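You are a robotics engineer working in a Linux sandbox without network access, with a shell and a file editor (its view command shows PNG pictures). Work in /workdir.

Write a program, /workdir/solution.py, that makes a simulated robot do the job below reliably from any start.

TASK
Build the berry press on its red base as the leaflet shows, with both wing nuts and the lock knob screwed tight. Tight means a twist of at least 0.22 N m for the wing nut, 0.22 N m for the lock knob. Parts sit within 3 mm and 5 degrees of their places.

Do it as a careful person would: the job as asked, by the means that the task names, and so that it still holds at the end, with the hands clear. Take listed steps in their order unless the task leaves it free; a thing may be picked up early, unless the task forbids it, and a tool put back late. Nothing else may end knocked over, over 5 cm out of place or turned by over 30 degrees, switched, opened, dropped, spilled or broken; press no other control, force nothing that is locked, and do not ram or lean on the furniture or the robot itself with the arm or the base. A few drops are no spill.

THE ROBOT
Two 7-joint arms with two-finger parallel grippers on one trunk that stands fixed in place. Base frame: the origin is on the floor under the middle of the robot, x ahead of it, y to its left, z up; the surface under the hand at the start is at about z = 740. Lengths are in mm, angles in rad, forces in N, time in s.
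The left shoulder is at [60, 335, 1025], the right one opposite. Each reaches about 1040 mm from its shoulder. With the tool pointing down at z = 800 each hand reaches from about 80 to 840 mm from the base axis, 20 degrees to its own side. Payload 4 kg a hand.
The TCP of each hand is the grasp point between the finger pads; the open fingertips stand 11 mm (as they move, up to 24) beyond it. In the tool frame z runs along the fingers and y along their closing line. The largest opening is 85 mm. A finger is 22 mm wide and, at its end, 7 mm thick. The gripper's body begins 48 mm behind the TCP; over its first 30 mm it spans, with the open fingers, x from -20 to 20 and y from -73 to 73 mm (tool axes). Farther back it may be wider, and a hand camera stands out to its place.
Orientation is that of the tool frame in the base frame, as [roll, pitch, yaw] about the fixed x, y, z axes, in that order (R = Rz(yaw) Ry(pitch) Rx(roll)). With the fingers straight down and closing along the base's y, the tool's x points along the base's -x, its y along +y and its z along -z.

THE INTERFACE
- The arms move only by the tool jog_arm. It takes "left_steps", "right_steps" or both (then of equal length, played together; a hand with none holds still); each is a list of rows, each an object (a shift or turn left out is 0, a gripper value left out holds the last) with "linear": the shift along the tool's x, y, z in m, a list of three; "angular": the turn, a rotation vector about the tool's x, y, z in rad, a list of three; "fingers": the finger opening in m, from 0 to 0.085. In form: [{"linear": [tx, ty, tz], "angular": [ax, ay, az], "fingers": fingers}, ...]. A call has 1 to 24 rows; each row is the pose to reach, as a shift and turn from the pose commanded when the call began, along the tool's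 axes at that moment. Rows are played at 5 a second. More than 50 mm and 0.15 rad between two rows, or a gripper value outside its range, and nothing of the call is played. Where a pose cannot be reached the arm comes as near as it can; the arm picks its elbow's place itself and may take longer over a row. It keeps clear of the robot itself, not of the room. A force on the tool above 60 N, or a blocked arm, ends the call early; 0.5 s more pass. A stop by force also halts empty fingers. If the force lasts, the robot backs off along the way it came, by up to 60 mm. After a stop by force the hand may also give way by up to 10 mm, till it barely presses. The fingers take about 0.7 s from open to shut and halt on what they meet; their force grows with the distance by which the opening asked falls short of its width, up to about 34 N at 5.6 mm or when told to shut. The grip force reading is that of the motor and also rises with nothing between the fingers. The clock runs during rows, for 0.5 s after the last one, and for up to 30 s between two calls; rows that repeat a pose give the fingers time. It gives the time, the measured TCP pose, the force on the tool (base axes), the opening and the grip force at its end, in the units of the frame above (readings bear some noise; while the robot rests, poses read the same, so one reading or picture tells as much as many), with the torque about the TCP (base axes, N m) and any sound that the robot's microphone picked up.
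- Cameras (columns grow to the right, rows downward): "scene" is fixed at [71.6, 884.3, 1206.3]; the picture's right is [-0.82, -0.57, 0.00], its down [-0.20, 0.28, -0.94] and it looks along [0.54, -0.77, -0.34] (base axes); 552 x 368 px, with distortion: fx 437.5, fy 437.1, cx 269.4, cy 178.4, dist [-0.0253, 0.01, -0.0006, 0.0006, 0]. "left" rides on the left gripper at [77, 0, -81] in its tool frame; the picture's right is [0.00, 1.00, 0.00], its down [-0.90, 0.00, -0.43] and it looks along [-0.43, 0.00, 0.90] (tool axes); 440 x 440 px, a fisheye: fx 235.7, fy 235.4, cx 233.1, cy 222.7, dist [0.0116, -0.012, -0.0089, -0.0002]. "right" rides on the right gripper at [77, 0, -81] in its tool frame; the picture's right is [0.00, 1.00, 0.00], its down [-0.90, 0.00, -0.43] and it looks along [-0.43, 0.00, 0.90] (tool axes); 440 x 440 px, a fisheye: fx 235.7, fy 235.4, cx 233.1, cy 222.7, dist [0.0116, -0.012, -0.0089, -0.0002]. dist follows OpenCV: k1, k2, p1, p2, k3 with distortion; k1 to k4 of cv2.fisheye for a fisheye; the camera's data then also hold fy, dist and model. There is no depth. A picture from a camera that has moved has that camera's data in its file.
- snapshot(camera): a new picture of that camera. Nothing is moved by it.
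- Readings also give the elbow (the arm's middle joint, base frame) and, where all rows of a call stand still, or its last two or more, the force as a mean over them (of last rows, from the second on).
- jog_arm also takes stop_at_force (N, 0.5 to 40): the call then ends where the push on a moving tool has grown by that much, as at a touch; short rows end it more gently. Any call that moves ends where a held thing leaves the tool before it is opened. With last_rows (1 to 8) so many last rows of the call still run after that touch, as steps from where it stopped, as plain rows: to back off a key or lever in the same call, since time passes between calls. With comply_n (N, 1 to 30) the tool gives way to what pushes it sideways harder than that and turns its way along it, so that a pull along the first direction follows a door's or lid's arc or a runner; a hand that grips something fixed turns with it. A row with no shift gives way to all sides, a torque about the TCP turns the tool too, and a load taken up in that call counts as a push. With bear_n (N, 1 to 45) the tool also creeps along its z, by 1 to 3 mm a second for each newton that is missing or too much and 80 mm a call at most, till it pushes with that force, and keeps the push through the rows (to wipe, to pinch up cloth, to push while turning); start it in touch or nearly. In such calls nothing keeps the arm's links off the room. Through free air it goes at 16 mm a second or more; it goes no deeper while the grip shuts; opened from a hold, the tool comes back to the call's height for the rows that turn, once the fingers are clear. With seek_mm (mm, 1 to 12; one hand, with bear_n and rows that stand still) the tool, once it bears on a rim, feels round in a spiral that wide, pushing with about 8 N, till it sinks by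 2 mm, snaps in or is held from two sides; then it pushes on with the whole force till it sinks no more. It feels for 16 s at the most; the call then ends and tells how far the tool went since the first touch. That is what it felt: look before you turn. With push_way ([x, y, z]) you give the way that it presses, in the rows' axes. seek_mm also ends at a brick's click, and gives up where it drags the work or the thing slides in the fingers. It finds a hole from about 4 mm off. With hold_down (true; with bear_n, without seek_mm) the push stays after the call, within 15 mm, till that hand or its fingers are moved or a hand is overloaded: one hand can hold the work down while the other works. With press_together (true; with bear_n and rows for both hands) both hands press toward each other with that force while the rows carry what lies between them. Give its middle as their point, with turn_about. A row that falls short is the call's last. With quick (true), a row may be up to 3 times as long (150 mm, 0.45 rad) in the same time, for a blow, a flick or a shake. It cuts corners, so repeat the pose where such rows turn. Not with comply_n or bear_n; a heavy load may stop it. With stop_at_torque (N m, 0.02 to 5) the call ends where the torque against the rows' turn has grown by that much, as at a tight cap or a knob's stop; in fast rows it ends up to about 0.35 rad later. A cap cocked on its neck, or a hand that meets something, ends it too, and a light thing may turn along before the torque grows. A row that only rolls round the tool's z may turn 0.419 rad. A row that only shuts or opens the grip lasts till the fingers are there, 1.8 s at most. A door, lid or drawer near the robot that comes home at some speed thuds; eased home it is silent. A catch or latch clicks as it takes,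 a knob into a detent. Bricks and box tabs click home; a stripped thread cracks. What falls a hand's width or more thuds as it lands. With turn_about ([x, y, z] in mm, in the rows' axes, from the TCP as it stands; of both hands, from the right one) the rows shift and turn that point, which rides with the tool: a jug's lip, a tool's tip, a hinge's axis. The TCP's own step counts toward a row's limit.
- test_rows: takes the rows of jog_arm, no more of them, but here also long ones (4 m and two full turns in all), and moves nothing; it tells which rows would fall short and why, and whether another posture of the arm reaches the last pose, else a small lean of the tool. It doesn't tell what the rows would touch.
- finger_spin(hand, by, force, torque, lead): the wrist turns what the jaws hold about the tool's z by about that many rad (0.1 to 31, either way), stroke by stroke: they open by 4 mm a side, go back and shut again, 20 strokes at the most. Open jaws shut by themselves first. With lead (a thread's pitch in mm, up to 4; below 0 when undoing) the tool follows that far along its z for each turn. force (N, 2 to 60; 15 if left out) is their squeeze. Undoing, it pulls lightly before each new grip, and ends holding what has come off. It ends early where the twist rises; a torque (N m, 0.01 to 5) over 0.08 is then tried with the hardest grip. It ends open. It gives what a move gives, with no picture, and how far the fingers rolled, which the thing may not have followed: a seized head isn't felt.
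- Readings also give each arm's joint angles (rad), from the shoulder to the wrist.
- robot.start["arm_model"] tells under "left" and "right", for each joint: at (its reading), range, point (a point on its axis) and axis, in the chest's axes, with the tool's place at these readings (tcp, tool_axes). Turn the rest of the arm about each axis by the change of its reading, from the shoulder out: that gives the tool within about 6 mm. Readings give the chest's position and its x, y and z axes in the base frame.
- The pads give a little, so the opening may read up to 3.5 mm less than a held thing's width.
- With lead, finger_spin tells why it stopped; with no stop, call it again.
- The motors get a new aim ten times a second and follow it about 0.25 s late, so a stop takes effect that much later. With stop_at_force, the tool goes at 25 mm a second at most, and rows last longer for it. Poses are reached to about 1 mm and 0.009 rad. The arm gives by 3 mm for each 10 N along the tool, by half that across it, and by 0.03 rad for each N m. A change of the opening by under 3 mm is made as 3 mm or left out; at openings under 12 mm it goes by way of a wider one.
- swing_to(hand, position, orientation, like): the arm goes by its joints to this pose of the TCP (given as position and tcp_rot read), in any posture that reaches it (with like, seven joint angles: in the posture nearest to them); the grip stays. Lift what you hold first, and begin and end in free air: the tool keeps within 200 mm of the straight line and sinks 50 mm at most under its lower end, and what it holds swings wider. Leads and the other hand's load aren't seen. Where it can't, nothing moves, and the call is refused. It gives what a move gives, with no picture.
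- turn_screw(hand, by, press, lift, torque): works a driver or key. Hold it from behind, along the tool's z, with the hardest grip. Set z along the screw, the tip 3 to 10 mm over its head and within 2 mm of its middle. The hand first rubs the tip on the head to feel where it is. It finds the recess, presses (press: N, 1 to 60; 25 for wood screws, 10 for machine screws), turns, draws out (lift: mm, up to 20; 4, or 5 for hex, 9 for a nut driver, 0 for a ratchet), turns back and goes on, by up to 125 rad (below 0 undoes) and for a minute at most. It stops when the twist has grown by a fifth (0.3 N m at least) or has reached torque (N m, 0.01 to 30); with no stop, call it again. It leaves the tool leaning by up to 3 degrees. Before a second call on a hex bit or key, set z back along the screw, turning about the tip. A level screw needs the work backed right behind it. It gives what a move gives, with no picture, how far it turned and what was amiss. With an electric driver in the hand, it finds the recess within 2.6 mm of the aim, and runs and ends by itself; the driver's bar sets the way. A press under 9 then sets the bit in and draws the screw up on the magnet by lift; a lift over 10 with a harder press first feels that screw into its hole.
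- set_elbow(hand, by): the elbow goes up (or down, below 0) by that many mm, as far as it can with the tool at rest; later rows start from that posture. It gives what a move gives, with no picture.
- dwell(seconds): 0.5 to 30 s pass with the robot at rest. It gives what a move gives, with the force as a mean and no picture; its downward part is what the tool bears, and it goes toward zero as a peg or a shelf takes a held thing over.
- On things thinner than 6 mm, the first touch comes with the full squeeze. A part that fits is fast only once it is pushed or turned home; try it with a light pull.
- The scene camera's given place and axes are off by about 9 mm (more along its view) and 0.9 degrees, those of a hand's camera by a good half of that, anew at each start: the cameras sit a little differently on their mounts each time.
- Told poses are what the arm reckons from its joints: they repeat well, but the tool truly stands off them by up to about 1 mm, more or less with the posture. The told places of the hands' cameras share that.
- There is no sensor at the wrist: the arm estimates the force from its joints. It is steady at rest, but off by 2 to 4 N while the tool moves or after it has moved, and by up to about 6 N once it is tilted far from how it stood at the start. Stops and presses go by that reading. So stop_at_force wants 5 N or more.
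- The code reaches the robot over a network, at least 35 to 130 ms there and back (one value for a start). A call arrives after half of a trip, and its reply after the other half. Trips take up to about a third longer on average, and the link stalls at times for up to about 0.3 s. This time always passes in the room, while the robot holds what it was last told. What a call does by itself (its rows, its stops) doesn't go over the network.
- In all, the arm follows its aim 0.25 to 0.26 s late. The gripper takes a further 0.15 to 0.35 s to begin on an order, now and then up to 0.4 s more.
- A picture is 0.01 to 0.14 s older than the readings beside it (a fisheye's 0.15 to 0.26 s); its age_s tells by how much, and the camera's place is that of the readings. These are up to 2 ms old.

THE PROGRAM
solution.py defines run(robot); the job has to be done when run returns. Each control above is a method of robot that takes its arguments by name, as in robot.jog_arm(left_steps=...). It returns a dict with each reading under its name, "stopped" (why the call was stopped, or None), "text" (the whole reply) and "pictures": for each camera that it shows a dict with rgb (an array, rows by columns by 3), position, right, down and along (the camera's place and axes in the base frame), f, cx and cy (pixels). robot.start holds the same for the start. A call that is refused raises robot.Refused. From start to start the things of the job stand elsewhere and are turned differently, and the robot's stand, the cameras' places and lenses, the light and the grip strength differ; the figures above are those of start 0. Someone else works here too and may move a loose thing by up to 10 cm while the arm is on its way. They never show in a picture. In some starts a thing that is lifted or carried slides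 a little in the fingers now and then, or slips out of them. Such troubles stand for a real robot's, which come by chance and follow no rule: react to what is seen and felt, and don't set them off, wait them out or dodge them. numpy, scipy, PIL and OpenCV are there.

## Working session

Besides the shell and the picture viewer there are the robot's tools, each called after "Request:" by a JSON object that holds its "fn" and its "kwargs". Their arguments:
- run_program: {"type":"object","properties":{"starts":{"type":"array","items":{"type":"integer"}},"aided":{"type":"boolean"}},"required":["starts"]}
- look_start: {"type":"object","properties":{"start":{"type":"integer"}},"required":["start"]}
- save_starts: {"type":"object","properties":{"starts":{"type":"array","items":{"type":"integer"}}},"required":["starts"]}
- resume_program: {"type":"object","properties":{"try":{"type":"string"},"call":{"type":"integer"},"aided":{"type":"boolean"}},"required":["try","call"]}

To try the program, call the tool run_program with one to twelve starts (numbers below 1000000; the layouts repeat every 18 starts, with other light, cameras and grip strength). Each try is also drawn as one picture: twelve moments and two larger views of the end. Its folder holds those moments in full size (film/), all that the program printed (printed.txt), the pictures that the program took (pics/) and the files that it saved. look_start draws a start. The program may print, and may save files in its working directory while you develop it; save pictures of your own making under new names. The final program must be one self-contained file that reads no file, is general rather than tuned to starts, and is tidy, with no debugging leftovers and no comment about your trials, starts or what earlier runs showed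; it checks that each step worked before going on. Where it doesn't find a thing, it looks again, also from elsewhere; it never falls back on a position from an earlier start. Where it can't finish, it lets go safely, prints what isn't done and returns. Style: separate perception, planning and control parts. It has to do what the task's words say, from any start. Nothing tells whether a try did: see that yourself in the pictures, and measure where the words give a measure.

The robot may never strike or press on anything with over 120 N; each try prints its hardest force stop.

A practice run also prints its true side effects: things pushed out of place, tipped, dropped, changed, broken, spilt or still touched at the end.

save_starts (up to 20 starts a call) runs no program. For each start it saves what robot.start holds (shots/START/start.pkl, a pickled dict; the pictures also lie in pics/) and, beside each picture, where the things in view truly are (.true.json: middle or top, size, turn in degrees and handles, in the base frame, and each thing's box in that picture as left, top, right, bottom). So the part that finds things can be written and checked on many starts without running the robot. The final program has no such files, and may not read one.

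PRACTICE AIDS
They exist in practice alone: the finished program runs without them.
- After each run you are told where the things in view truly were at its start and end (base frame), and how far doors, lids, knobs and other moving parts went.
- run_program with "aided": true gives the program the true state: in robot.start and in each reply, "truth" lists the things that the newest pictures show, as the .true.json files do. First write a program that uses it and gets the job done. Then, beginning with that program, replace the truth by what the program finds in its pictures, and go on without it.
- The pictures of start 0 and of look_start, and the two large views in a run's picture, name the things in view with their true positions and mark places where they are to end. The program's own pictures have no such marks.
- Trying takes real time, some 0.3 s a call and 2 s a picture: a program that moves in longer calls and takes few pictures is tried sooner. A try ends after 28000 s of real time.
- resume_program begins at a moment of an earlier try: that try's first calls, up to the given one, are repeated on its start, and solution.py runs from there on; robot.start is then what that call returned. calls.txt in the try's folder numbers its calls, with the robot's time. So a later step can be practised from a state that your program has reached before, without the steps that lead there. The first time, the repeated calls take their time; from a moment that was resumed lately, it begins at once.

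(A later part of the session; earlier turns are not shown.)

```bash
cd /workdir; sed -n 1,400p src/d_planning.py
```

```text
# ======================================================================================
# Planning: arm postures, grasps, free room, and routes
# ======================================================================================

SIDES = ('left', 'right')
UPPER_ARM, FOREARM, WRIST_TO_TCP, LONGEST_REACH = 420.8, 314.4, 309.5, 723.0
SWIVELS = np.array([0.0, 0.45, -0.45, 0.9, -0.9])
STEP, TURN, ROLL = 43.0, 0.128, 0.39
STAND_OFF, LIFT, HOVER = 75.0, 60.0, 14.0
TRAVEL_HEIGHTS = (0, 110, 190, 260, 320, 380)
HOPELESS = 9.0


def skew(v):
    return np.cross(np.eye(3), v)


def zyz_angles(R):
    """Both sets of angles that give R as turns about z, y and z."""
    first = np.stack([np.arctan2(R[..., 1, 2], R[..., 0, 2]), np.arccos(np.clip(R[..., 2, 2], -1, 1)),
                      np.arctan2(R[..., 2, 1], -R[..., 2, 0])], -1)
    return first, first * [1, -1, 1] + np.where(first > 0, -np.pi, np.pi) * [1, 0, 1]


class Chain:
    """An arm's kinematics."""

    def __init__(self, start, side):
        model = start['arm_model'][side]
        chest = pose(start['chest position'], np.array(start['chest axes'], float).T)
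        self.told, (self.low, self.high) = np.array(model['at']), np.array(model['range']).T
        self.points, self.axes = carry(chest, model['point']), unit(model['axis']) @ chest[:3, :3].T
        self.tool = chest @ aimed(model['tcp'], model['tool_axes'][2], np.array(model['tool_axes'][0]))
        tool, points, axes = (part[0] for part in self.forward(np.zeros((1, 7))))
        self.shoulder, self.upright_tool = points[1], tool[:3, :3]
        self.signs = np.sign([axis @ (Y if k % 2 else Z) for k, axis in enumerate(axes)])

    def forward(self, postures):
        """Tool poses, and points on the joints' axes with those axes."""
        turn = postures - self.told
        T = np.tile(np.eye(4), (len(postures), 1, 1))
        points, axes = np.zeros((2, len(postures), 7, 3))
        for k, (point, axis) in enumerate(zip(self.points, self.axes)):
            points[:, k], axes[:, k] = T[:, :3, :3] @ point + T[:, :3, 3], T[:, :3, :3] @ axis
            K, angle = skew(axis), turn[:, k, None, None]
            T[:, :3, :3] = T[:, :3, :3] @ (np.eye(3) + np.sin(angle) * K + (1 - np.cos(angle)) * (K @ K))
            T[:, :3, 3] = points[:, k] - T[:, :3, :3] @ point
        return T @ self.tool, points, axes

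    def stretch(self, tools):
        return norm(backed(tools, WRIST_TO_TCP)[..., :3, 3] - self.shoulder)

    def postures(self, tools):
        """For each tool pose, a posture per elbow swivel and wrist side, and its strain (inf: out of reach)."""
        line = (backed(tools, WRIST_TO_TCP)[:, :3, 3] - self.shoulder)[:, None]
        far, u = norm(line), unit(line)
        bend = np.arccos(np.clip((far ** 2 - UPPER_ARM ** 2 - FOREARM ** 2) / (2 * UPPER_ARM * FOREARM), -1, 1))
        lift = np.arctan2(FOREARM * np.sin(bend), UPPER_ARM + FOREARM * np.cos(bend))[..., None]
        up = unit(Z - u * u[..., 2:])
        out = up * np.cos(SWIVELS)[:, None] + np.cross(u, up) * np.sin(SWIVELS)[:, None]
        across = np.cross(out, u)

        def frame(angle):
            return np.stack([u * np.sin(angle) - out * np.cos(angle), across, u * np.cos(angle) + out * np.sin(angle)], -1)

        one, other = zyz_angles(frame(lift))
        shoulder = np.where(abs(one[..., 2:]) < abs(other[..., 2:]), one, other)
        arm = np.concatenate([shoulder, np.broadcast_to(bend[..., None], shoulder.shape[:2] + (1,))], -1)
        wrists = zyz_angles(frame(lift - bend[..., None]).swapaxes(-1, -2) @ (tools[:, None, :3, :3] @ self.upright_tool.T))
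        q = np.concatenate([np.concatenate([arm, wrist], -1) for wrist in wrists], 1) * self.signs
        room = np.minimum(q - self.low, self.high - q)
        strain = (ramp(room, 0.5, 0.1) ** 2).sum(-1) * 0.6 + ramp(far, 670, LONGEST_REACH) ** 2 + np.tile(SWIVELS, 2) ** 2
        return q, np.where((room.min(-1) > 0.1) & (far < LONGEST_REACH), strain + 0.15 * abs(q[..., 4]), np.inf)

    def slack(self, postures):
        """How far the joints stay from their limits."""
        return np.minimum(postures - self.low, self.high - postures).min()

    def elbows(self, postures):
        pan, lean = (postures * self.signs).T[:2]
        return self.shoulder + UPPER_ARM * np.column_stack([np.sin(lean) * np.cos(pan), np.sin(lean) * np.sin(pan), np.cos(lean)])

    def nearer(self, posture, tool, share=1.0):
        """The posture after one least step toward a tool pose, and how far off it was before."""
        T, points, axes = (part[0] for part in self.forward(posture[None]))
        error = np.r_[(tool - T)[:3, 3] / 1000, turn_between(T, tool)]
        J = np.hstack([np.cross(axes, T[:3, 3] - points) / 1000, axes]).T
        return posture + share * J.T @ np.linalg.solve(J @ J.T + 1e-5 * np.eye(6), error), norm(error)

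    def arc(self, vias, start, goal):
        """Postures and tool poses from start to goal when all joints turn evenly from via to via."""
        spent = np.r_[0, np.cumsum(abs(np.diff(vias, axis=0)).max(1) + 1e-6)]
        share = np.linspace(0, 1, int(spent[-1] / 0.06) + 3)
        postures = np.column_stack([np.interp(share * spent[-1], spent, joint) for joint in np.transpose(vias)])
        tools = self.forward(postures)[0]
        tools = shifted(tools, np.outer(1 - share, (start - tools[0])[:3, 3]) + np.outer(share, (goal - tools[-1])[:3, 3]))
        return postures, np.concatenate([[start], tools[1:-1], [goal]])

    def track(self, posture, tools):
        """The postures that the arm takes as it follows tool poses, or None where it would fall short."""
        path = [posture]
        for tool in self.forward(posture[None])[0] @ inverse(tools[0]) @ tools[1:]:
            for share in (0.5, 1, 1):
                posture, error = self.nearer(posture, tool, share)
            if error > 0.01 or self.slack(posture) < 0.04 or posture[3] < 0.25 or abs(posture - path[-1]).max() > 0.6:
                return None
            path.append(posture)

    def arm_balls(self, postures):
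        """Middles of balls that hold the upper arm and the forearm."""
        _, points, _ = self.forward(postures)
        shoulder, elbow, wrist = points[:, 1:2], points[:, 3:4], points[:, 5:6]
        share = np.linspace(0, 1, 6)[:, None]
        return np.concatenate([shoulder + (elbow - shoulder) * share[2:], elbow + (wrist - elbow) * share[1:]], 1)


ARM_RADIUS = 56.0


@functools.lru_cache(maxsize=None)
def gripper_balls(width):
    """Balls (middle, radius) that fill the hand, in the tool frame."""
    y, tip = width / 2, fingertip(width)
    groups = [(lattice([-11, -5.5, 0, 5.5, 11], [y, y + 7], [tip]), 0), (lattice([-11, 11], [y, y + 7], tip - np.arange(4, 25, 4)), 0),
              (lattice([-7.5, -2.5, 2.5, 7.5], [y + 3.5], tip - np.arange(3.5, 36, 6)), 3.5),
              (lattice([-3, 3], [y + 8.5], tip - np.arange(11, 42, 7)), 5)]
    for a, b, half in finger_links(width):
        groups.append(([[x, *spot] for x in (7 - half, half - 7) for spot in np.linspace(a, b, 4)], 8))
    groups += [(np.array(points) * [1, -1, 1], radius) for points, radius in groups]
    groups += [(lattice([0], [-9, 9], [-63]), 15), (lattice([0], [-20, 20], [-80]), 24),
               (lattice([0], [0], np.arange(-112, -250, -26)), 44), (lattice([0], [0], [-275, -310]), 52),
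               (lattice([-40], [0], [-95, -112]), 22), ([[82, 0, -97]], 24), ([[62, 0, -110], [45, 0, -120]], 15),
               (lattice([56], [-25, 0, 25], [-155]), 26)]
    return np.vstack([np.column_stack([points, np.full(len(points), radius)]) for points, radius in groups])


class Grasps:
    """Tool poses in a thing's frame, with the width that is held, the opening round it and a cost.
    `hung` are these poses once the thing is lifted; they differ where it swings in the fingers."""

    def __init__(self, poses, widths, openings, costs, hung=None):
        self.poses, self.widths, self.openings, self.costs = map(np.array, (poses, widths, openings, costs))
        self.hung = self.poses if hung is None else np.array(hung)

    def drawn_back(self, by):
        return Grasps(backed(self.poses, by), self.widths, self.openings, self.costs + 0.6 * by, backed(self.hung, by))

    def only(self, rows):
        return Grasps(self.poses[rows], self.widths[rows], self.openings[rows], self.costs[rows], self.hung[rows])

    def lifted(self):
        return Grasps(self.hung, self.widths, self.openings, self.costs)


def bearing(kind, G, width):
    """For each pad, those of its points (tool frame, 1.5 mm apart) that bear on a thing in the grasp G."""
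    pad = lattice(np.arange(-9.75, 10, 1.5), [width / 2 - 0.9], fingertip(width) - np.arange(1.25, 30, 1.5))
    return [points[kind.shape.gap(carry(G, points), 0, 1) < 0] for points in (pad, pad * [1, -1, 1])]


def pivot(kind, G, width):
    """The spot between the pads (tool frame) about which a thing in the grasp G can swing."""
    return np.vstack([*bearing(kind, G, width), Z * (fingertip(width) - 7)]).mean(0) * [1, 0, 1]


def pinches(kind, spots, closing, ahead, width, tilts, depths, plays=(12,), wanted_area=120, cost=0.0):
    """Grasps that close along an axis on spots of a thing; tilts (degrees) turn the fingers about that axis,
    depths say how far the tips pass the spot, plays how much wider the fingers come."""
    rows = []
    for spot, tilt, depth in itertools.product(spots, np.radians(tilts), depths):
        z = Rotation.from_rotvec(closing * tilt).apply(ahead)
        for side in (1, -1):
            G = aimed(spot + z * (depth - fingertip(width)), z, np.cross(side * closing, z))
            area = 2.25 * min(map(len, bearing(kind, G, width)))
            for play in plays if area > 0.4 * wanted_area else ():
                balls = gripper_balls(width + play)
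                points = np.vstack([carry(backed(G, back), balls[:, :3]) for back in (0, 12)])
                if kind.shape.gap(points, np.tile(balls[:, 3], 2), 2).min() > 1.5:
                    rows.append((G, width, width + play, cost + 3 * ramp(area, wanted_area, 0) ** 2 * 2 + ramp(play, 14, 0)))
    return rows


def in_sight(points, width):
    """Which points, given in the tool frame, the hand's camera sees."""
    return (unit(points - CAMERA[:3, 3]) @ CAMERA[:3, 2] > 0.66) & ~gripper_shape(width).hides(points, CAMERA[:3, 3])


@functools.lru_cache(maxsize=None)
def grasps_of(kind):
    """The grasps on a kind of thing, leaving out those that its symmetry repeats."""
    def upright(rows, tilt_cost):
        return [(G, width, opening, cost + tilt_cost * np.arccos(np.clip(-G[2, 2], -1, 1))) for G, width, opening, cost in rows]

    few, many = [0, -12, 12, -24, 24, -36, 36], [0, 12, 24, 36, 48, 60, 75, 90]
    if kind is STAVE:
        rows = (pinches(kind, [Z * 55], Y, -Z, 36, range(0, 40, 10), (6, 9, 14), (7, 14))
                + pinches(kind, [Z * 46], X, -Z, 12, range(0, 90, 10), (8, 14), (10,), 240)
                + pinches(kind, [Z * 0, Z * 25], X, -Z, 12, (60, 90), (8,), (10,), 240))
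        for tilt in (20, 30, 38, 45, 52, 60, 70, 80, 90):
            corner = 11 * heading(np.radians(tilt))
            spots = [X * (corner[0] - 4.2) + Z * (corner[1] + lowest) for lowest in (46, 42, 37, 31, 24, 10, -11)]
            rows += pinches(kind, spots, Y, -Z, 36, [tilt], [0], (7, 14))
        foot = lattice([-6, 6], [-18, 18], [-50, -65, -80])
        rows = [(G, width, opening, cost + 1.5 * (1 - in_sight(carry(inverse(G), foot), width).mean())
                 + 2 * ramp(norm((G @ CAMERA)[:2, 3]), 70, 20)) for G, width, opening, cost in rows]
    elif kind is HOOP:
        rows = upright(pinches(kind, [X * 62.8 + Z * 21], X, -Z, 19, few, (6, 8), (12,), 12), 1)
    elif kind is SLEEVE:
        rows = upright(pinches(kind, [X * 44.2 + Z * 121], X, -Z, 4.6, few + [-50, 50, -65, 65], (5, 8), (12,), 30), 1)
    elif kind is PLUNGER:
        rows = upright(pinches(kind, [Z * 116], X, -Z, 31, many, (6, 12), (8, 16), 90), 1)
    elif kind is CROSSBAR:
        rows = upright(pinches(kind, [Z * 78], X, -Z, 10, many[:5], (4, 6.5), (16,), 110)
                       + pinches(kind, [Z * 78], Y, -Z, 10, many[:5], (4, 6.5), (16,), 110, cost=0.6)
                       + pinches(kind, [Z * 83.5], X, -Z, 10, (90,), (5.5,), (20,), 110, cost=0.8)
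                       + pinches(kind, [Z * 84.7], X, -Z, 10, (75,), (7,), (20,), 110, cost=0.8), 1)
        # A bar that lies on its side is taken by its square with the pads' corners, so that it can swing down past the collar.
        rows = [(G, *more, turned(G, -X * 1.45 * (G[2, 2] > -0.5), carry(G, pivot(kind, G, 10)))) for G, *more in rows]
    elif kind is NUT:
        rows = upright(pinches(kind, [Z * 20.5], X, -Z, 43.6, (0, 12, 24, 156, 168, 180), (7, 10), (10,), 4), 1)
        rows += pinches(kind, [Z * 6.5], Y, -Z, 18.4, (0, 20, 35, 145, 160, 180), (3,), (12,), 40, cost=5)
        for lean in (0, 8, -8, 16, -16, 25, -25, 35):
            spot = Y * (8.5 - 11 * abs(np.sin(np.radians(lean)))) + Z * (20.5 - 5 * np.sign(lean))
            level = pinches(kind, [spot], X, -Z, 43.6, [90 - lean], [0], (10,), 4, cost=abs(lean) / 5)
            rolls = () if lean else (NUT_ROLL, -NUT_ROLL)
            rows += level + [(pose(turn=Z * roll) @ G, 42, 54, cost + 1) for G, _, _, cost in level for roll in rolls]
    elif kind is HANDLE:
        rolls = [Rotation.from_rotvec(X * roll).apply([Y, -Z]) for roll in (1.25, np.pi / 2, np.pi - 1.25)]
        rows = upright(pinches(kind, [Z * 9.25], Y, -Z, 23, many[:5], (2, 5, 7), (14,), 200)
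                       + pinches(kind, [Z * 9.25], Z, -Y, 18.5, many[:3], (5, 8), (14,), 200), 1)
        rows += [row for y, z in rolls for row in pinches(kind, [X * 27 + Z * 9.25], y, z, 7.6, (0, 20), (7, 9), (10,), 40, cost=2)]
    else:
        rows = upright(pinches(kind, [Z * 19], X, -Z, 29, many + [110, 135, 160, 180], (4, 7), (14,), 50), 1)
        rows += pinches(kind, [Z * 15.5], X, -Z, 29, (118, 125, 132), (3, 5), (14,), 25, cost=3)
        rows = [(G, width, opening, cost + 2 * ramp(unit((G @ CAMERA)[:3, 3])[2], 0.8, 0.9)) for G, width, opening, cost in rows]
    return Grasps(*zip(*rows))


def turns_of(kind):
    """The turns of a thing in itself that leave it as good for a grasp or a seat."""
    return np.array([pose(turn=Z * k * np.pi / 12) @ twin for k in range(24 if kind.round else 1) for twin in kind.twins])


class Seat:
    """Where a part goes: `on` what, how high over that thing's origin, how far above this it first
    meets the press (`entry`) and is clear of it all round, and where the hand may let go (the first is best).
    A long part tilts rather than slides where it sticks; it is dabbed down at spots `dabs` apart."""

    def __init__(self, on, height, entry, releases, clear=None, dabs=None):
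        self.on, self.height, self.entry, self.releases, self.dabs = on, height, entry, releases, dabs
        self.clear = clear or entry + HOVER

    def places(self, seats, costs):
        """The poses in which to let go over these seats, their costs, and the rise from there to the hover."""
        places = np.concatenate([shifted(seats, Z * release) for release in self.releases])
        return places, np.concatenate([costs + k for k in range(len(self.releases))]), self.clear - self.releases[0]


SEATS = {STAVE: Seat(BASE, 97.5, 23, (13, 15.5), clear=128, dabs=2.6),
         HOOP: Seat(BASE, 136, 19, (7, 10)),
         SLEEVE: Seat(BASE, 40, 119, (5, 9), dabs=1.6),
         PLUNGER: Seat(BASE, 40, 125, (1,), dabs=2.0),
         CROSSBAR: Seat(BASE, BAR_HEIGHT, 28, (1,)),
         NUT: Seat(BASE, 213.75, 4.25, (0.5,)),
         HANDLE: Seat(CROSSBAR, 70, 29, (1,)),
         KNOB: Seat(CROSSBAR, 95.5, 3.5, (0.5,))}
PARTS = list(SEATS)


def seats_of(kind, carrier):
    if kind is STAVE:
        spots = [pose(turn=Z * k * np.pi / 4) @ pose(X * SLOT_RADIUS) for k in range(8)]
    elif kind is NUT:
        spots = [pose(X * x, Z * k * np.pi / 8) for x in (POST_X, -POST_X) for k in range(8)]
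    else:
        spots = [np.eye(4)]
    return shifted(carrier.pose @ np.array(spots), Z * SEATS[kind].height)


class Twist:
    """How a nut or knob is turned: how far it sinks, the height of its centre when it is down, the fingers' opening,
    how far their tips may pass that centre, the hand's possible rolls, and half a stroke.
    A fork turns about the tool's axis and is lifted between strokes; a grip turns about the thread's."""

    def __init__(self, sink, centre, opening, depths, rolls, window, fork):
        self.sink, self.centre, self.opening = sink, centre, opening
        self.depths, self.rolls, self.window, self.fork = depths, rolls, window, fork

    def turned(self, tool, centre, angle):
        return turned(tool, angle * (tool[:3, 2] if self.fork else -Z), centre)

    def rehearsal(self, tool, centre):
        """Poses that stand for all that the hand does."""
        there = [self.turned(tool, centre, angle) for angle in np.linspace(-self.window, self.window, 13)]
        back = [backed(T, 36 * self.fork) for T in there]
        return np.array(there[6:] + back[::-1] + there[:7] + [backed(tool, 45)])


TWISTS = {NUT: Twist(8.25, 15, 25, (7.5, 5, 2.5), np.arange(8) * np.pi / 4, 1.95, True),
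          KNOB: Twist(7, 23, 40, (13, 10), (0, np.pi), 0.9, False)}


def pushed(thing, contact, way, runs):
    """The poses of a thing that a fingertip pushes along the table, without slipping, by these runs."""
    T, poses = thing.pose, []
    spread = 0.7 * norm((carry(T, thing.kind.corners) - thing.middle)[:, :2]).max()
    for done, run in zip([0, *runs], runs):
        finger = contact + way * done
        lever = (finger - carry(T, thing.kind.middle)) * [1, 1, 0]
        spin = np.cross(lever, way) * (run - done) / (spread ** 2 + lever @ lever)
        T = shifted(turned(T, spin, finger), way * (run - done))
        poses.append(T)
    return np.array(poses)


class Ways:
    """A table of ways to have a hand at a thing; each column is an array."""

    def __init__(self, **columns):
        self.__dict__.update(columns)

    def __len__(self):
        return len(self.cost)

    def __bool__(self):
        return np.size(self.cost) > 0

    def __getitem__(self, rows):
        return Ways(**{name: column[rows] for name, column in self.__dict__.items()})

    def cheapest_first(self):
        return self[np.argsort(self.cost)[:np.isfinite(self.cost).sum()]]


class Room:
    """What is known of the room: the table, the things on it, the walls round it, and the arms."""

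    def __init__(self, table, arms):
        self.table, self.arms, self.things = table, arms, []
        self.floor, self.failures, self.shoved_from = TABLE_Z, [], []
        self.homes = {arm: self.parking(arm.chain) for arm in arms}

    def parking(self, chain):
        """A pose and posture in which an arm waits, as far out to its side as the walls allow."""
        for ahead, out in ((130, 210), (190, 150), (230, 70), (240, 0)):
            home = aimed(chain.shoulder + [ahead, out * np.sign(chain.shoulder[1]), 70], -Z, X)
            if self.hand_gap(home[None], 85, cap=60)[0] > 50:
                break
        return home, chain.postures(home[None])[0][0, 0]

    def without(self, *things):
        return [thing for thing in self.things if thing not in things]

    def gap(self, points, radii, skip=(), cap=8.0):
        """Free room round each of several sets of balls (the last two axes of `points` are one set).
        The table's height is known so well that the room over it counts double."""
        flat = points.reshape(-1, 3)
        radii = np.broadcast_to(radii, points.shape[:-1]).ravel()
        x, y, _ = carry(inverse(self.table.pose), flat).T
        beside = np.maximum(abs(x) - TABLE_HALF[0], abs(y) - TABLE_HALF[1])
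        walls = np.minimum(TABLE_HALF[0] - x, np.minimum(TABLE_HALF[1] + y, TABLE_HALF[1] + 200 - y))
        gaps = np.minimum(np.minimum(np.maximum(2 * (flat[:, 2] - self.floor) - radii, beside), walls) - radii, cap)
        for thing in self.without(*skip):
            gaps = np.minimum(gaps, thing.gap(flat, radii, cap))
        return gaps.reshape(points.shape[:-1]).min(-1)

    def hand_gap(self, tools, widths, skip=(), cap=8.0):
        gaps, widths = np.zeros(len(tools)), np.broadcast_to(widths, len(tools))
        for width in np.unique(widths):
            balls, rows = gripper_balls(width), np.nonzero(widths == width)[0]
            for part in np.array_split(rows, len(rows) // 400 + 1):
                gaps[part] = self.gap(carry(tools[part], balls[:, :3]), balls[:, 3], skip, cap)
        return gaps

    def arm_gap(self, arm, postures, tools, parked=False):
        """Free room round an arm's links, and between the arm with its hand and the rest of the robot,
        the other arm being where it is, or else parked."""
        other = self.arms[1 - self.arms.index(arm)]
        tool, posture = self.homes[other] if parked else (other.pose, other.posture)
        hand = np.array([[0, 0, -z] for z in (20, 90, 160, 230)] + [[60, 0, -115]])
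        mine = arm.chain.arm_balls(postures)
        theirs = np.vstack([other.chain.arm_balls(posture[None])[0], carry(tool, hand),
                            np.linspace(arm.chain.shoulder, other.chain.shoulder, 8)[1:] - Z * 150])
        apart = norm(np.concatenate([mine, carry(tools, hand)], 1)[:, :, None] - theirs).min((1, 2))
        return np.minimum(self.gap(mine, ARM_RADIUS, cap=60), apart - 2 * ARM_RADIUS - 15)

    def reachable(self, arm, tools, detours=()):
        """The easiest posture at each tool pose from which the arm can also go to its detours, and its strain."""
        postures, strains, choice = np.zeros((len(tools), 7)), np.full(len(tools), np.inf), np.zeros(len(tools), int)
        rows = np.nonzero(np.max([arm.chain.stretch(T) for T in (tools, *detours)], axis=0) < LONGEST_REACH)[0]
        if len(rows):
            q, strain = arm.chain.postures(tools[rows])
            for T in detours:
                there, more = arm.chain.postures(T[rows])
                strain = np.where(abs(there - q).max(-1) < 1.2, np.maximum(strain, more), np.inf)
            fine = np.nonzero(np.isfinite(strain))
            wall = carry(inverse(self.table.pose), arm.chain.elbows(q[fine]))[:, 1] + TABLE_HALF[1]
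```

```bash
cd /workdir; sed -n 401,802p src/d_planning.py
```

```text
            strain[fine] += np.where(wall > ARM_RADIUS + 25, ramp(wall, 170, 80), np.inf)
            best = strain.argmin(1)
            postures[rows], strains[rows] = q[np.arange(len(q)), best], strain.min(1)
            choice[rows] = best
        for T in (tools, *detours[:1]):
            rows = np.nonzero(np.isfinite(strains))[0]
            if len(rows):
                there = arm.chain.postures(T[rows])[0][np.arange(len(rows)), choice[rows]]
                gap = self.arm_gap(arm, there, T[rows], parked=True)
                strains[rows] += np.where(gap > 20, ramp(gap, 60, 20), np.inf)
        for failure in self.failures:
            strains += 3 * ramp(norm(tools[:, :3, 3] - failure[:3, 3]), 40, 15) * ramp(norm(norm((tools - failure)[:, :3, :3])), 0.7, 0.2)
        return postures, strains

    def ways(self, kind, places, costs, grasps, *demands, **more):
        """All free ways to hold a thing at some places, cheapest first."""
        turns = turns_of(kind)
        place, turn, grasp = np.indices((len(places), len(turns), len(grasps.poses))).reshape(3, -1)
        body = (places[:, None] @ turns)[place, turn]
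        tool = body @ grasps.poses[grasp]
        low = carry(tool, [[0, 0, -112], [82, 0, -97]])[..., 2] - [44, 24]
        cost = grasps.costs[grasp] / 2 + np.array(costs)[place] + np.arccos(np.clip(-tool[:, 2, 2], -1, 1)) ** 2
        ways = Ways(place=place, grasp=grasp, body=body, tool=tool, cost=cost,
                    width=grasps.widths[grasp], opening=grasps.openings[grasp])
        return self.free(ways[(tool[:, 2, 2] < 0.1) & (low.min(1) > TABLE_Z)], *demands, **more)

    def free(self, ways, rise, arms, skip=(), slide=np.zeros(3), margin=1.0):
        """Those ways that an arm reaches and in which the hand touches nothing, be it open and drawing back,
        or shut, sliding and rising; cheapest first."""
        found = []
        for arm in arms:
            posture, strain = self.reachable(arm, ways.tool, [backed(ways.tool, STAND_OFF), shifted(ways.tool, slide + rise * Z)])
            found.append(dict(ways.__dict__, arm=np.full(len(ways), arm), posture=posture,
                              cost=ways.cost + strain + 0.3 * arm.parked))
        ways = Ways(**{name: np.concatenate([part[name] for part in found]) for name in found[0]}).cheapest_first()
        moves = [(0, Z * 0), (None, Z * 0), (25, Z * 0), (50, Z * 0), (STAND_OFF, Z * 0), (None, slide + Z * 18), (None, slide + Z * 40)]
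        moves += [(None, slide * share) for share in (0.5, 1) if slide.any()]
        for back, shift in moves:
            if len(ways):
                tools = shifted(backed(ways.tool, back or 0), shift)
                gap = self.hand_gap(tools, ways.width if back is None else ways.opening, skip)
                ways.cost = ways.cost + np.where(gap > (2.5 if back else margin), 0.7 * ramp(gap, 6, 1) ** 2, np.inf)
                ways = ways.cheapest_first()
        return ways

    def way_out(self, thing):
        """The shortest level slide (often none) after which a thing can be lifted, or None. Nothing gets under the rest."""
        if thing.middle[2] > TABLE_Z + POST_SHOULDER:
            return np.zeros(3)
        rests = [other for other in self.things if other.kind is REST]
        skin = carry(thing.pose, thing.kind.skin)
        sunk = min(self.gap(skin[None] + Z * 3, 0.0, [thing])[0], 0)
        slides = [heading(angle) * far for far in (20, 40, 65, 95, 130) for angle in np.arange(16) * np.pi / 8]
        for slide in [np.zeros(3)] + slides:
            shifts = np.vstack([np.linspace(0, 1, 7)[1:, None] * slide + Z * 3, slide + Z * np.array([[8], [14], [22], [32], [45], [60]])])
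            gaps = self.gap(skin + shifts[:, None], 0.0, [thing] if slide.any() else [thing, *rests])
            if gaps.min() > max(sunk, -2) - 1.5 and (not slide.any() or gaps[6:].min() > 3):
                return slide
        return None

    def spots(self, kind, near, drops=(0,)):
        """Free places on the table, or a little over it, where a thing can be let go for a new grasp; their costs,
        and the rise from there."""
        grid = carry(self.table.pose, lattice(np.arange(-300, 200, 25), np.arange(-500, 501, 25), [0]))
        free = np.min([thing.gap(grid + Z * z, 0.0, 250) for thing in self.things for z in (4, 45)], axis=0)
        edge = carry(inverse(self.table.pose), grid)[:, 0] + TABLE_HALF[0]
        extent = max(norm(kind.corners[:, :2]).max(), 0.7 * kind.radius)
        far = np.min([norm((grid - arm.chain.shoulder)[:, :2]) for arm in self.arms], axis=0)
        costs = 2 * ramp(free - extent, 100, 15) + 2 * ramp(far, 540, 740) + 2 * ramp(far, 420, 300) \
            + ramp(edge - extent, 70, 20) + norm(grid - near) / 500
        costs[(free < extent + 15) | (edge < extent + 20)] = np.inf
        places, prices = [], []
        for _ in range(7):
            spot, cost = grid[costs.argmin()], costs.min()
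            costs[norm(grid - spot) < 110] = np.inf
            for rest, drop in itertools.product(kind.rests, drops):
                for yaw in np.arange(1 if kind.round and abs(rest[2, 2]) > 0.99 else 12) * np.pi / 6:
                    places.append(pose(spot + Z * drop, Z * yaw) @ rest)
                    prices.append(cost + 2.5 * min(np.arccos(rest[2, 2]), 2) ** 2 + 1.2 * drop ** 0.5)
        return np.array(places), np.array(prices), LIFT

    def best_pick(self, thing, places, costs, rise):
        """The best way to take a thing so that it can be put at one of the places, or None."""
        kind, slide, best = thing.kind, self.way_out(thing), None
        for shallower in (0, 2, 4) if slide is not None else ():
            if best and best.cost < min(costs) + 3 + shallower:
                break
            grasps = grasps_of(kind).drawn_back(shallower)
            picks = self.ways(kind, thing.pose[None], [norm(slide) / 20], grasps, LIFT, self.arms, [thing], slide)
            order = list(dict.fromkeys(picks.grasp))
            for batch in (order[first:first + 16] for first in range(0, len(order), 16)):
                some = picks[np.isin(picks.grasp, batch)]
                if best and best.cost < some.cost[0] + min(costs) + 1:
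                    break
                arms = [arm for arm in self.arms if arm in some.arm]
                puts = self.ways(kind, places, costs, grasps.only(batch).lifted(), rise, arms, [thing], margin=2.5)
                match = (some.grasp[:, None] == np.array(batch)[puts.grasp]) & (some.arm[:, None] == puts.arm)
                some.cost = some.cost + np.where(match, puts.cost, np.inf).min(1, initial=np.inf)
                some = some.cheapest_first()
                if some and (not best or some.cost[0] < best.cost):
                    best = some[0]
                    best.thing, best.moves = thing, np.array([pose(3 * Z), pose(slide + 3 * Z)])
        return best

    def covered(self, thing, poses):
        """The share of a thing that would meet something if it were lifted from each of some poses."""
        skin = carry(poses, thing.kind.skin[::len(thing.kind.skin) // 50 + 1])
        return (self.gap(skin[:, :, None] + lattice([0], [0], [10, 21, 32, 43, 54]), 0.0, [thing], 5) < 4.5).mean(1)

    def wriggle(self, thing, tool, width):
        """Small moves over the table that work a held thing free till it can be lifted; None if none are found."""
        skin, balls = carry(thing.pose, thing.kind.skin), gripper_balls(width)
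        points, radii = np.vstack([skin, carry(tool, balls[:, :3])]), np.r_[np.zeros(len(skin)), balls[:, 3]]
        least = min(self.gap(points[None] + 3 * Z, radii, [thing])[0] - 0.5, 1.5)
        steps = [step for step in itertools.product((-1, 0, 1), repeat=4) if 0 < norm(step) < 1.5]
        trails = {(0, 0, 0, 0): [pose(3 * Z)]}
        front = list(trails)
        for _ in range(25):
            cells = []
            for cell, step in itertools.product(front, steps):
                x, y, z, spin = there = tuple(np.add(cell, step))
                if there not in trails and 0 <= z <= 3:
                    trails[there] = trails[cell] + [shifted(turned(np.eye(4), 0.09 * spin * Z, tool[:3, 3]), [7 * x, 7 * y, 3 + 5 * z])]
                    cells.append(there)
            moves = np.reshape([trails[cell][-1] for cell in cells], (-1, 4, 4))
            gaps = self.gap(carry(moves, points), radii, [thing], 5)
            free = np.nonzero(gaps > least)[0]
            if not len(free):
                break
            covered = self.covered(thing, moves[free] @ thing.pose)
            order = np.argsort(covered + 0.1 * ramp(gaps[free], 5, 0))
            front = [cells[k] for k in free[order[:14]]]
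            lift = shifted(np.array([moves[free[order[0]]] @ tool] * 3), lattice([0], [0], [20, 40, LIFT]))
            if covered[order[0]] == 0 and self.hand_gap(lift, width, [thing]).min() > 1:
                return np.array(trails[front[0]])
        return None

    def best_pull(self, thing):
        """The best way to take a thing that lies under others and has no straight way out, or None."""
        if not self.covered(thing, thing.pose[None])[0]:
            return None
        picks = self.ways(thing.kind, thing.pose[None], [0], grasps_of(thing.kind).drawn_back(1), LIFT, self.arms, [thing])
        for _ in range(4):
            if not picks or picks.cost[0] > HOPELESS:
                break
            pick = picks[0]
            pick.thing, pick.moves = thing, self.wriggle(thing, pick.tool, pick.width)
            if pick.moves is not None and pick.arm.chain.track(pick.posture, pick.moves @ pick.tool) is not None:
                return pick
            picks = picks[norm(carry(picks.tool, [[0, 0, -100]])[:, 0] - carry(pick.tool, -100 * Z)) > 25]
        return None

    def grasp_costs(self, thing, poses, slide=np.zeros(3)):
        """What the easiest of a sample of grasps would cost with the thing at each of some poses; HOPELESS where none is free."""
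        grasps = grasps_of(thing.kind).drawn_back(1.5)
        sample = np.random.RandomState(0).permutation(len(grasps.poses))[:480 // len(turns_of(thing.kind))]
        skins = carry(poses, thing.kind.skin) + slide
        lifts = np.min([self.gap(skins + Z * up, 0.0, [thing]) for up in (12, 25, 45)], axis=0) > 0
        costs = np.full(len(poses), HOPELESS)
        if lifts.any():
            ways = self.ways(thing.kind, poses[lifts], np.zeros(len(poses)), grasps.only(sample), LIFT, self.arms, [thing], slide)
            np.minimum.at(costs, np.nonzero(lifts)[0][ways.place], ways.cost)
        return costs

    def hemmed_in(self, thing, base):
        """Whether a part that lies near the base could not be taken once the parts before it are in."""
        if norm((thing.middle - base.pose[:3, 3])[:2]) > 250:
            return False
        later = copy.copy(self)
        earlier = [kind for kind in (STAVE, HOOP, CROSSBAR) if kind is STAVE or PARTS.index(kind) < PARTS.index(thing.kind)]
        later.things = [other for other in self.things if other.kind not in PARTS]
        later.things += [Thing(kind, seat) for kind in earlier for seat in seats_of(kind, base)]
        slide = later.way_out(thing)
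        return slide is None or later.grasp_costs(thing, thing.pose[None], slide)[0] == HOPELESS

    def inset(self, points):
        """How far points lie within the table's edges."""
        return (TABLE_HALF - abs(carry(inverse(self.table.pose), points)[..., :2])).min(-1)

    def awkward(self, thing, T):
        """How badly a thing would lie at this pose: far off, hemmed in, covered, near the table's edge, or where it was pushed from."""
        skin, middle = carry(T, thing.kind.skin[::4]), carry(T, thing.kind.middle)
        far = min(norm((middle - arm.chain.shoulder)[:2]) for arm in self.arms)
        edge = self.inset(skin).min()
        hemmed = sum(ramp(other.gap(skin, 0.0, 90).mean(), 90, 0) * min(other.kind.high[2] / 100, 1) for other in self.without(thing))
        again = sum(ramp(norm(middle - spot), 40, 10) for spot in self.shoved_from)
        return 4 * ramp(far, 600, 900) + 3 * hemmed + 8 * self.covered(thing, T[None])[0] + 4 * ramp(edge, 70, 10) + 2 * again

    def shoves(self, thing):
        """Pushes along the table that meet nothing and keep off its edges: (price, contact, slide, fingers' opening, the thing's pose afterwards)."""
        skin, runs = carry(thing.pose, thing.kind.skin) - thing.middle, np.arange(10, 121, 10)
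        sunk = min(self.gap(skin[None] + thing.middle + 3 * Z, 0.0, [thing])[0], 0)
        inset = min(self.inset(skin + thing.middle).min() - 1, 25)
        for way in circle(1, 0, 16):
            side = np.cross(Z, way)
            broad = np.ptp(skin @ side)
            for offset in (0, 0.33 * broad, -0.33 * broad)[:3 if broad > 60 and not (thing.kind.round and abs(thing.pose[2, 2]) > 0.9) else 1]:
                rears = [(skin @ way)[abs(skin @ side - offset - shift) < 7].min(initial=0) for shift in (-7, 7)]
                contact = thing.middle * [1, 1, 0] + side * offset + way * min(rears)
                poses = pushed(thing, contact, way, runs)
                skins = carry(poses, thing.kind.skin)
                free = (self.gap(skins + 3 * Z, 0.0, [thing]) > sunk - 1.5) & (self.inset(skins).min(1) > inset)
                ends = np.arange(np.cumprod(free).sum())[:0:-2]
                if len(ends):
                    costs = ndimage.convolve1d(self.grasp_costs(thing, poses[ends]), [0.2, 0.6, 0.2])
                    prices = costs + [self.awkward(thing, T) for T in poses[ends]] + runs[ends] / 120 + np.ptp(rears) / 10
                    opening = 0 if offset or broad < 35 else 14 if broad < 80 else 40
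                    yield from ((price, contact, way * runs[end], opening, poses[end]) for price, end in zip(prices, ends))

    def best_shove(self, thing):
        """The best way to push a thing along the table with the fingertips to where it is easier to take, or None."""
        best, unmoved = None, HOPELESS + self.awkward(thing, thing.pose)
        for price, contact, slide, opening, end in sorted(self.shoves(thing), key=lambda shove: shove[0]):
            if price > unmoved + 3 or best and best.cost < price + 1:
                break
            slide = slide + 8 * unit(slide)
            ways = self.free(self.behind(thing, contact, unit(slide), opening), LIFT, self.arms, [thing], slide)
            if ways and (not best or ways.cost[0] / 2 + price < best.cost):
                best = ways[0]
                best.cost, best.thing, best.moves, best.end = best.cost / 2 + price, thing, pose(slide)[None], end
        return best

    def behind(self, thing, contact, way, opening):
        """Ways to put the fingertips on the table just behind the spot at which a thing is to be pushed."""
        tools = np.array([aimed(Z * 0, out * np.sin(tilt) - Z * np.cos(tilt), out) @ pose(turn=Z * roll) for out in circle(1, 0, 16)
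                          for tilt in (0.01, 0.35, 0.6, 0.85) for roll in np.arange(4 if tilt > 0.1 else 1) * np.pi / 2])
        balls, rows = gripper_balls(opening), []
        tools = backed(tools, fingertip(opening))
        heights = carry(tools, balls[:, :3])[..., 2] - balls[:, 3]
        tools = shifted(tools, Z * (TABLE_Z + 2.5 - heights.min(1))[:, None])[balls[heights.argmin(1), 2] > 0]
        left = np.ones(len(tools), bool)
        for gap in (13, 19, 26, 34):
            there = shifted(tools, contact - way * gap)
            points = np.concatenate([carry(backed(there, back), balls[:, :3]) for back in (0, 15)], 1)
            clear = thing.gap(points.reshape(-1, 3), np.tile(balls[:, 3], 2 * len(tools)), 5).reshape(len(tools), -1).min(1) > 3
            rows += [(T, gap / 30 + abs(T[:3, 1] @ way) * (opening > 0) + 1 + T[2, 2]) for T in there[clear & left]]
            left &= ~clear
        return Ways(tool=np.reshape([T for T, _ in rows], (-1, 4, 4)), cost=np.array([cost for _, cost in rows]),
                    width=np.full(len(rows), opening), opening=np.full(len(rows), opening))

    def best_twist(self, thing, centre, twist):
        """The most upright way to have the fingers round a nut or knob in which the hand can go through its strokes.
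        The tool's axis passes through the centre."""
        rows = [(aimed(centre, out * np.sin(tilt) - Z * np.cos(tilt), out) @ pose(Z * (depth - fingertip(twist.opening)), Z * roll),
                 8 * tilt + (twist.depths[0] - depth) / 4)
                for out in circle(1, 0, 16) for tilt in np.radians(np.arange(0, 31, 3)) for roll in twist.rolls for depth in twist.depths]
        tools, costs = map(np.array, zip(*rows))
        widths = np.full(len(rows), twist.opening)
        ways = self.free(Ways(tool=tools, cost=costs, width=widths, opening=widths), 10, self.arms, [thing])
        ways.cost = ways.cost + 0.5 * ways.posture[:, 6] ** 2
        ways = ways.cheapest_first()
        for way in (ways[k] for k in range(len(ways))):
            path = twist.rehearsal(way.tool, centre)
            if way.arm.chain.stretch(path).max() < LONGEST_REACH - 5 and self.hand_gap(path, twist.opening, [thing]).min() > 2:
                postures = way.arm.chain.track(way.posture, path)
                if postures is not None and way.arm.chain.slack(postures) > 0.25:
                    return way
        return None

    def lack(self, arm, tools, height):
        """How far hand and load are short of a height over the table."""
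        low = carry(tools, np.vstack([gripper_balls(85)[::7, :3], arm.load_points]))[..., 2].min(1)
        return np.maximum(TABLE_Z + height - low, 0)

    def hoisted(self, arm, tools, height):
        """The poses raised to a height, and drawn in where that is out of reach."""
        tools = shifted(tools, Z * self.lack(arm, tools, height)[:, None])
        wrist = backed(tools, WRIST_TO_TCP)[:, :3, 3] - arm.chain.shoulder
        over = norm(wrist[:, :2]) - np.sqrt(np.maximum(LONGEST_REACH ** 2 - wrist[:, 2] ** 2, 0))
        return shifted(tools, -unit(wrist * [1, 1, 0]) * np.maximum(over, 0)[:, None])

    def vias(self, arm, posture, height, fold, tuck):
        """Postures from the arm's own to another; between them it is tucked in by a share, and raised to a height."""
        vias = np.linspace(arm.posture, posture, 4)
        vias[:, 1:4] += tuck * (self.homes[arm][1][1:4] - vias[:, 1:4])
        for _ in range(2):
            tools = arm.chain.forward(vias)[0]
            angle = self.lack(arm, tools, height) / norm((tools[:, :3, 3] - arm.chain.shoulder)[:, :2])
            vias = vias + np.outer(angle, [0, -1 - fold, 0, fold, 0, 0, 0])
        return np.vstack([arm.posture, np.clip(vias, arm.chain.low + 0.1, arm.chain.high - 0.1), posture])

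    def risk(self, arm, path, width):
        """A price, in rows, for how near hand and load come to anything on a path."""
        tools = stepped([arm.pose, *path], STEP / 2, TURN / 2)
        tools = np.concatenate([[arm.pose], tools])
        gaps, beyond = self.hand_gap(tools, width, cap=30), 0
        if arm.load:
            load = carry(tools, arm.load_points)
            gaps = np.minimum(gaps, self.gap(load, 0.0, cap=30))
            beyond = (abs(carry(inverse(self.table.pose), load.mean(1))[:, :2]) > TABLE_HALF - 30).any(1).sum()
        needed = [min(gaps[end], 4) - 1.5 + 6 * ramp(norm((tools - tools[end])[:, :3, 3]), 30, 130) for end in (0, -1)]
        if (gaps < np.minimum(*needed)).any():
            return np.inf
        return 6 * (ramp(gaps, 30, 0) ** 2).sum() + beyond

    def arm_is_free(self, arm, postures, tools):
        gaps = self.arm_gap(arm, postures, tools)
        return gaps.min() > min(gaps[0] - 8, 0)

    def follows(self, arm, posture, tools):
        """The postures of the arm along a path, or None where it would fall short or strike something."""
        postures = arm.chain.track(posture, np.array(tools))
        return postures if postures is not None and self.arm_is_free(arm, postures, np.array(tools)) else None

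    def route(self, arm, goal, posture, onward, width):
        """A free way to the goal from which the arm can follow the onward poses; None if there is none.
        It is a path to jog or, where that ends in a poor posture, stops (pose, posture) to swing through."""
        chain, onward = arm.chain, stepped([goal, *onward], STEP, TURN) if len(onward) else []
        options, strains = (part[0] for part in chain.postures(goal[None]))
        posture = options[(norm(options - posture) + np.where(np.isfinite(strains), 0, 1)).argmin()]
        for _ in range(4):
            posture = chain.nearer(posture, goal, 0.7)[0]
        arc = chain.arc([arm.posture, posture], arm.pose, goal)[1]
        lines = [[arm.pose, *self.hoisted(arm, arc, height), goal] for height in TRAVEL_HEIGHTS]
        path, drift = self.best_jog(arm, lines + [[arm.pose, goal]] * int(norm(turn_between(arm.pose, goal)) < 1), posture, onward, width)
        if drift < 170:
            return path, []
        swings = [self.vias(arm, posture, height, fold, 0) for height in TRAVEL_HEIGHTS for fold in (0, 0.7)]
        swings += [self.vias(arm, posture, height, 0.7, tuck) for height in TRAVEL_HEIGHTS[3::2] for tuck in (0.5, 1)]
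        other, drift = self.best_jog(arm, [chain.arc(vias, arm.pose, goal)[1] for vias in swings], posture, onward, width)
        if drift < 170:
            return other, []
        jog = next(((path, []) for path in (path, other) if path is not None), None)
        if self.follows(arm, posture, [goal, *onward]) is not None:
            for batch in itertools.chain([swings], () if jog else self.detours(arm, posture)):
                prices = [self.swing_price(arm, vias, goal, width) for vias in batch]
                if np.isfinite(min(prices)):
                    vias = batch[np.argmin(prices)]
                    vias = vias[1:-1][(norm(np.diff(vias, axis=0)) > 0.05)[:-1]]
                    return [], [*zip(chain.forward(vias)[0], vias), (goal, posture)]
        return jog

    def swing_price(self, arm, vias, goal, width):
        postures, tools = arm.chain.arc(vias, arm.pose, goal)
        return len(tools) + self.risk(arm, tools, width) if self.arm_is_free(arm, postures, tools) else np.inf

    def detours(self, arm, posture):
        """Batches of ever wider ways round to a posture, each through two random postures that are well in the open."""
        chain, random = arm.chain, np.random.RandomState(len(self.failures))
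        for spread in (0.25, 0.4, 0.55, 0.7, 0.9):
            stops = []
            for shares in ((0, 0.4), (0.6, 1)):
                tries = arm.posture + random.uniform(*shares, (300, 1)) * (posture - arm.posture) + spread * random.randn(300, 7)
                tries = np.clip(tries, chain.low + 0.25, chain.high - 0.15)
                tools = chain.forward(tries)[0]
                room = np.minimum(self.arm_gap(arm, tries, tools), self.hand_gap(tools, 85, cap=60)) - self.lack(arm, tools, 150) / 3
                stops.append(tries[np.argsort(-room, kind='stable')[:50]])
            yield [np.array([arm.posture, *pair, posture]) for pair in zip(*stops)]

    def way_to_the_open(self, arm, width):
        """A path to jog toward the free air before the arm's shoulder, from where routes are easier; None if there is none."""
        down = turned(arm.pose, unit(np.cross(arm.pose[:3, 2], -Z)) * np.arccos(np.clip(-arm.pose[2, 2], -1, 1)), arm.pose[:3, 3])
        for share, righted in ((1, 1), (1, 0.5), (1, 0), (0.5, 0.5), (0.5, 0), (0.25, 0)):
            goal = shifted(blend(arm.pose, down, righted), share * (arm.chain.shoulder + [380, 0, 90] - arm.pose[:3, 3]))
            lines = [[arm.pose, shifted(arm.pose, Z * up), goal] for up in (0, 80, 160)]
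            path = self.best_jog(arm, lines, arm.posture, [], width)[0]
            if path is not None:
                return path
        return None

    def best_jog(self, arm, lines, posture, onward, width):
        """The cheapest of the lines that the arm can follow, and how far its elbow ends from where the posture has it."""
        paths = [stepped(line, STEP, TURN) for line in lines]
        prices = [len(path) + self.risk(arm, path, width) for path in paths]
        for k in np.argsort(prices)[:min(np.isfinite(prices).sum(), 3)]:
            postures = self.follows(arm, arm.posture, [arm.pose, *paths[k], *onward])
            if postures is not None:
                there, wanted = arm.chain.elbows(np.array([postures[len(paths[k])], posture]))
                cramped = arm.chain.slack(postures[len(paths[k]):]) < min(arm.chain.slack(posture) - 0.1, 0.15)
                return paths[k], norm(there - wanted) * (len(paths[k]) > 5) + 200 * cramped
        return None, np.inf

    def vantage(self, arms, eyes, aims, costs, width=85):
        """The best way to bring a hand's camera to one of the eyes, looking along its aim; or None."""
        rolls = [heading(k * np.pi / 4 + 0.01) for k in range(8)]
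        tools = np.array([aimed(eye, aim, roll) for eye, aim in zip(eyes, aims) for roll in rolls]) @ inverse(CAMERA)
        best = None
        for arm in arms:
            posture, strain = self.reachable(arm, tools)
            effort = 0.25 * abs(posture - arm.posture)[:, 4:].max(1) + arm.parked
            ways = Ways(tool=tools, posture=posture, eye=np.repeat(eyes, len(rolls), 0), arm=np.full(len(tools), arm),
                        cost=np.repeat(costs, len(rolls)) + strain + effort).cheapest_first()[:60]
            if len(ways):
                ways = ways[self.hand_gap(ways.tool, width, cap=20) > 15]
            if len(ways) and (best is None or ways.cost[0] < best.cost):
                best = ways[0]
        return best

    def overhead(self, arms, eye):
        """A way to look down from the eye, or a little outward if that is out of reach."""
        out = unit((eye - min((arm.chain.shoulder for arm in arms), key=lambda shoulder: norm(shoulder - eye))) * [1, 1, 0])
        slants = np.array([-0.1, 0.05, 0.2, 0.35, 0.5])
        return self.vantage(arms, [eye] * len(slants), out * slants[:, None] - Z, 4 * abs(slants))

    def viewpoint(self, arms, target, distance, used, skip=(), width=85):
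        """A way to look at a target from a side that differs from the eyes used so far."""
        sides = np.vstack([circle(np.sin(slant), np.cos(slant), 8, slant) for slant in (0.25, 0.6, 0.95)])
        eyes = target + distance * sides
        spots = target + circle(12, 3, 6)
        hidden = [np.mean([thing.hides(spots, eye) for thing in self.without(*skip)], axis=1).max() for eye in eyes]
        known = sum(6 * ramp(norm(sides - unit(eye - target)), 0.8, 0.3) for eye in used)
        return self.vantage(arms, eyes, -sides, 8 * np.array(hidden) + known, width)
```

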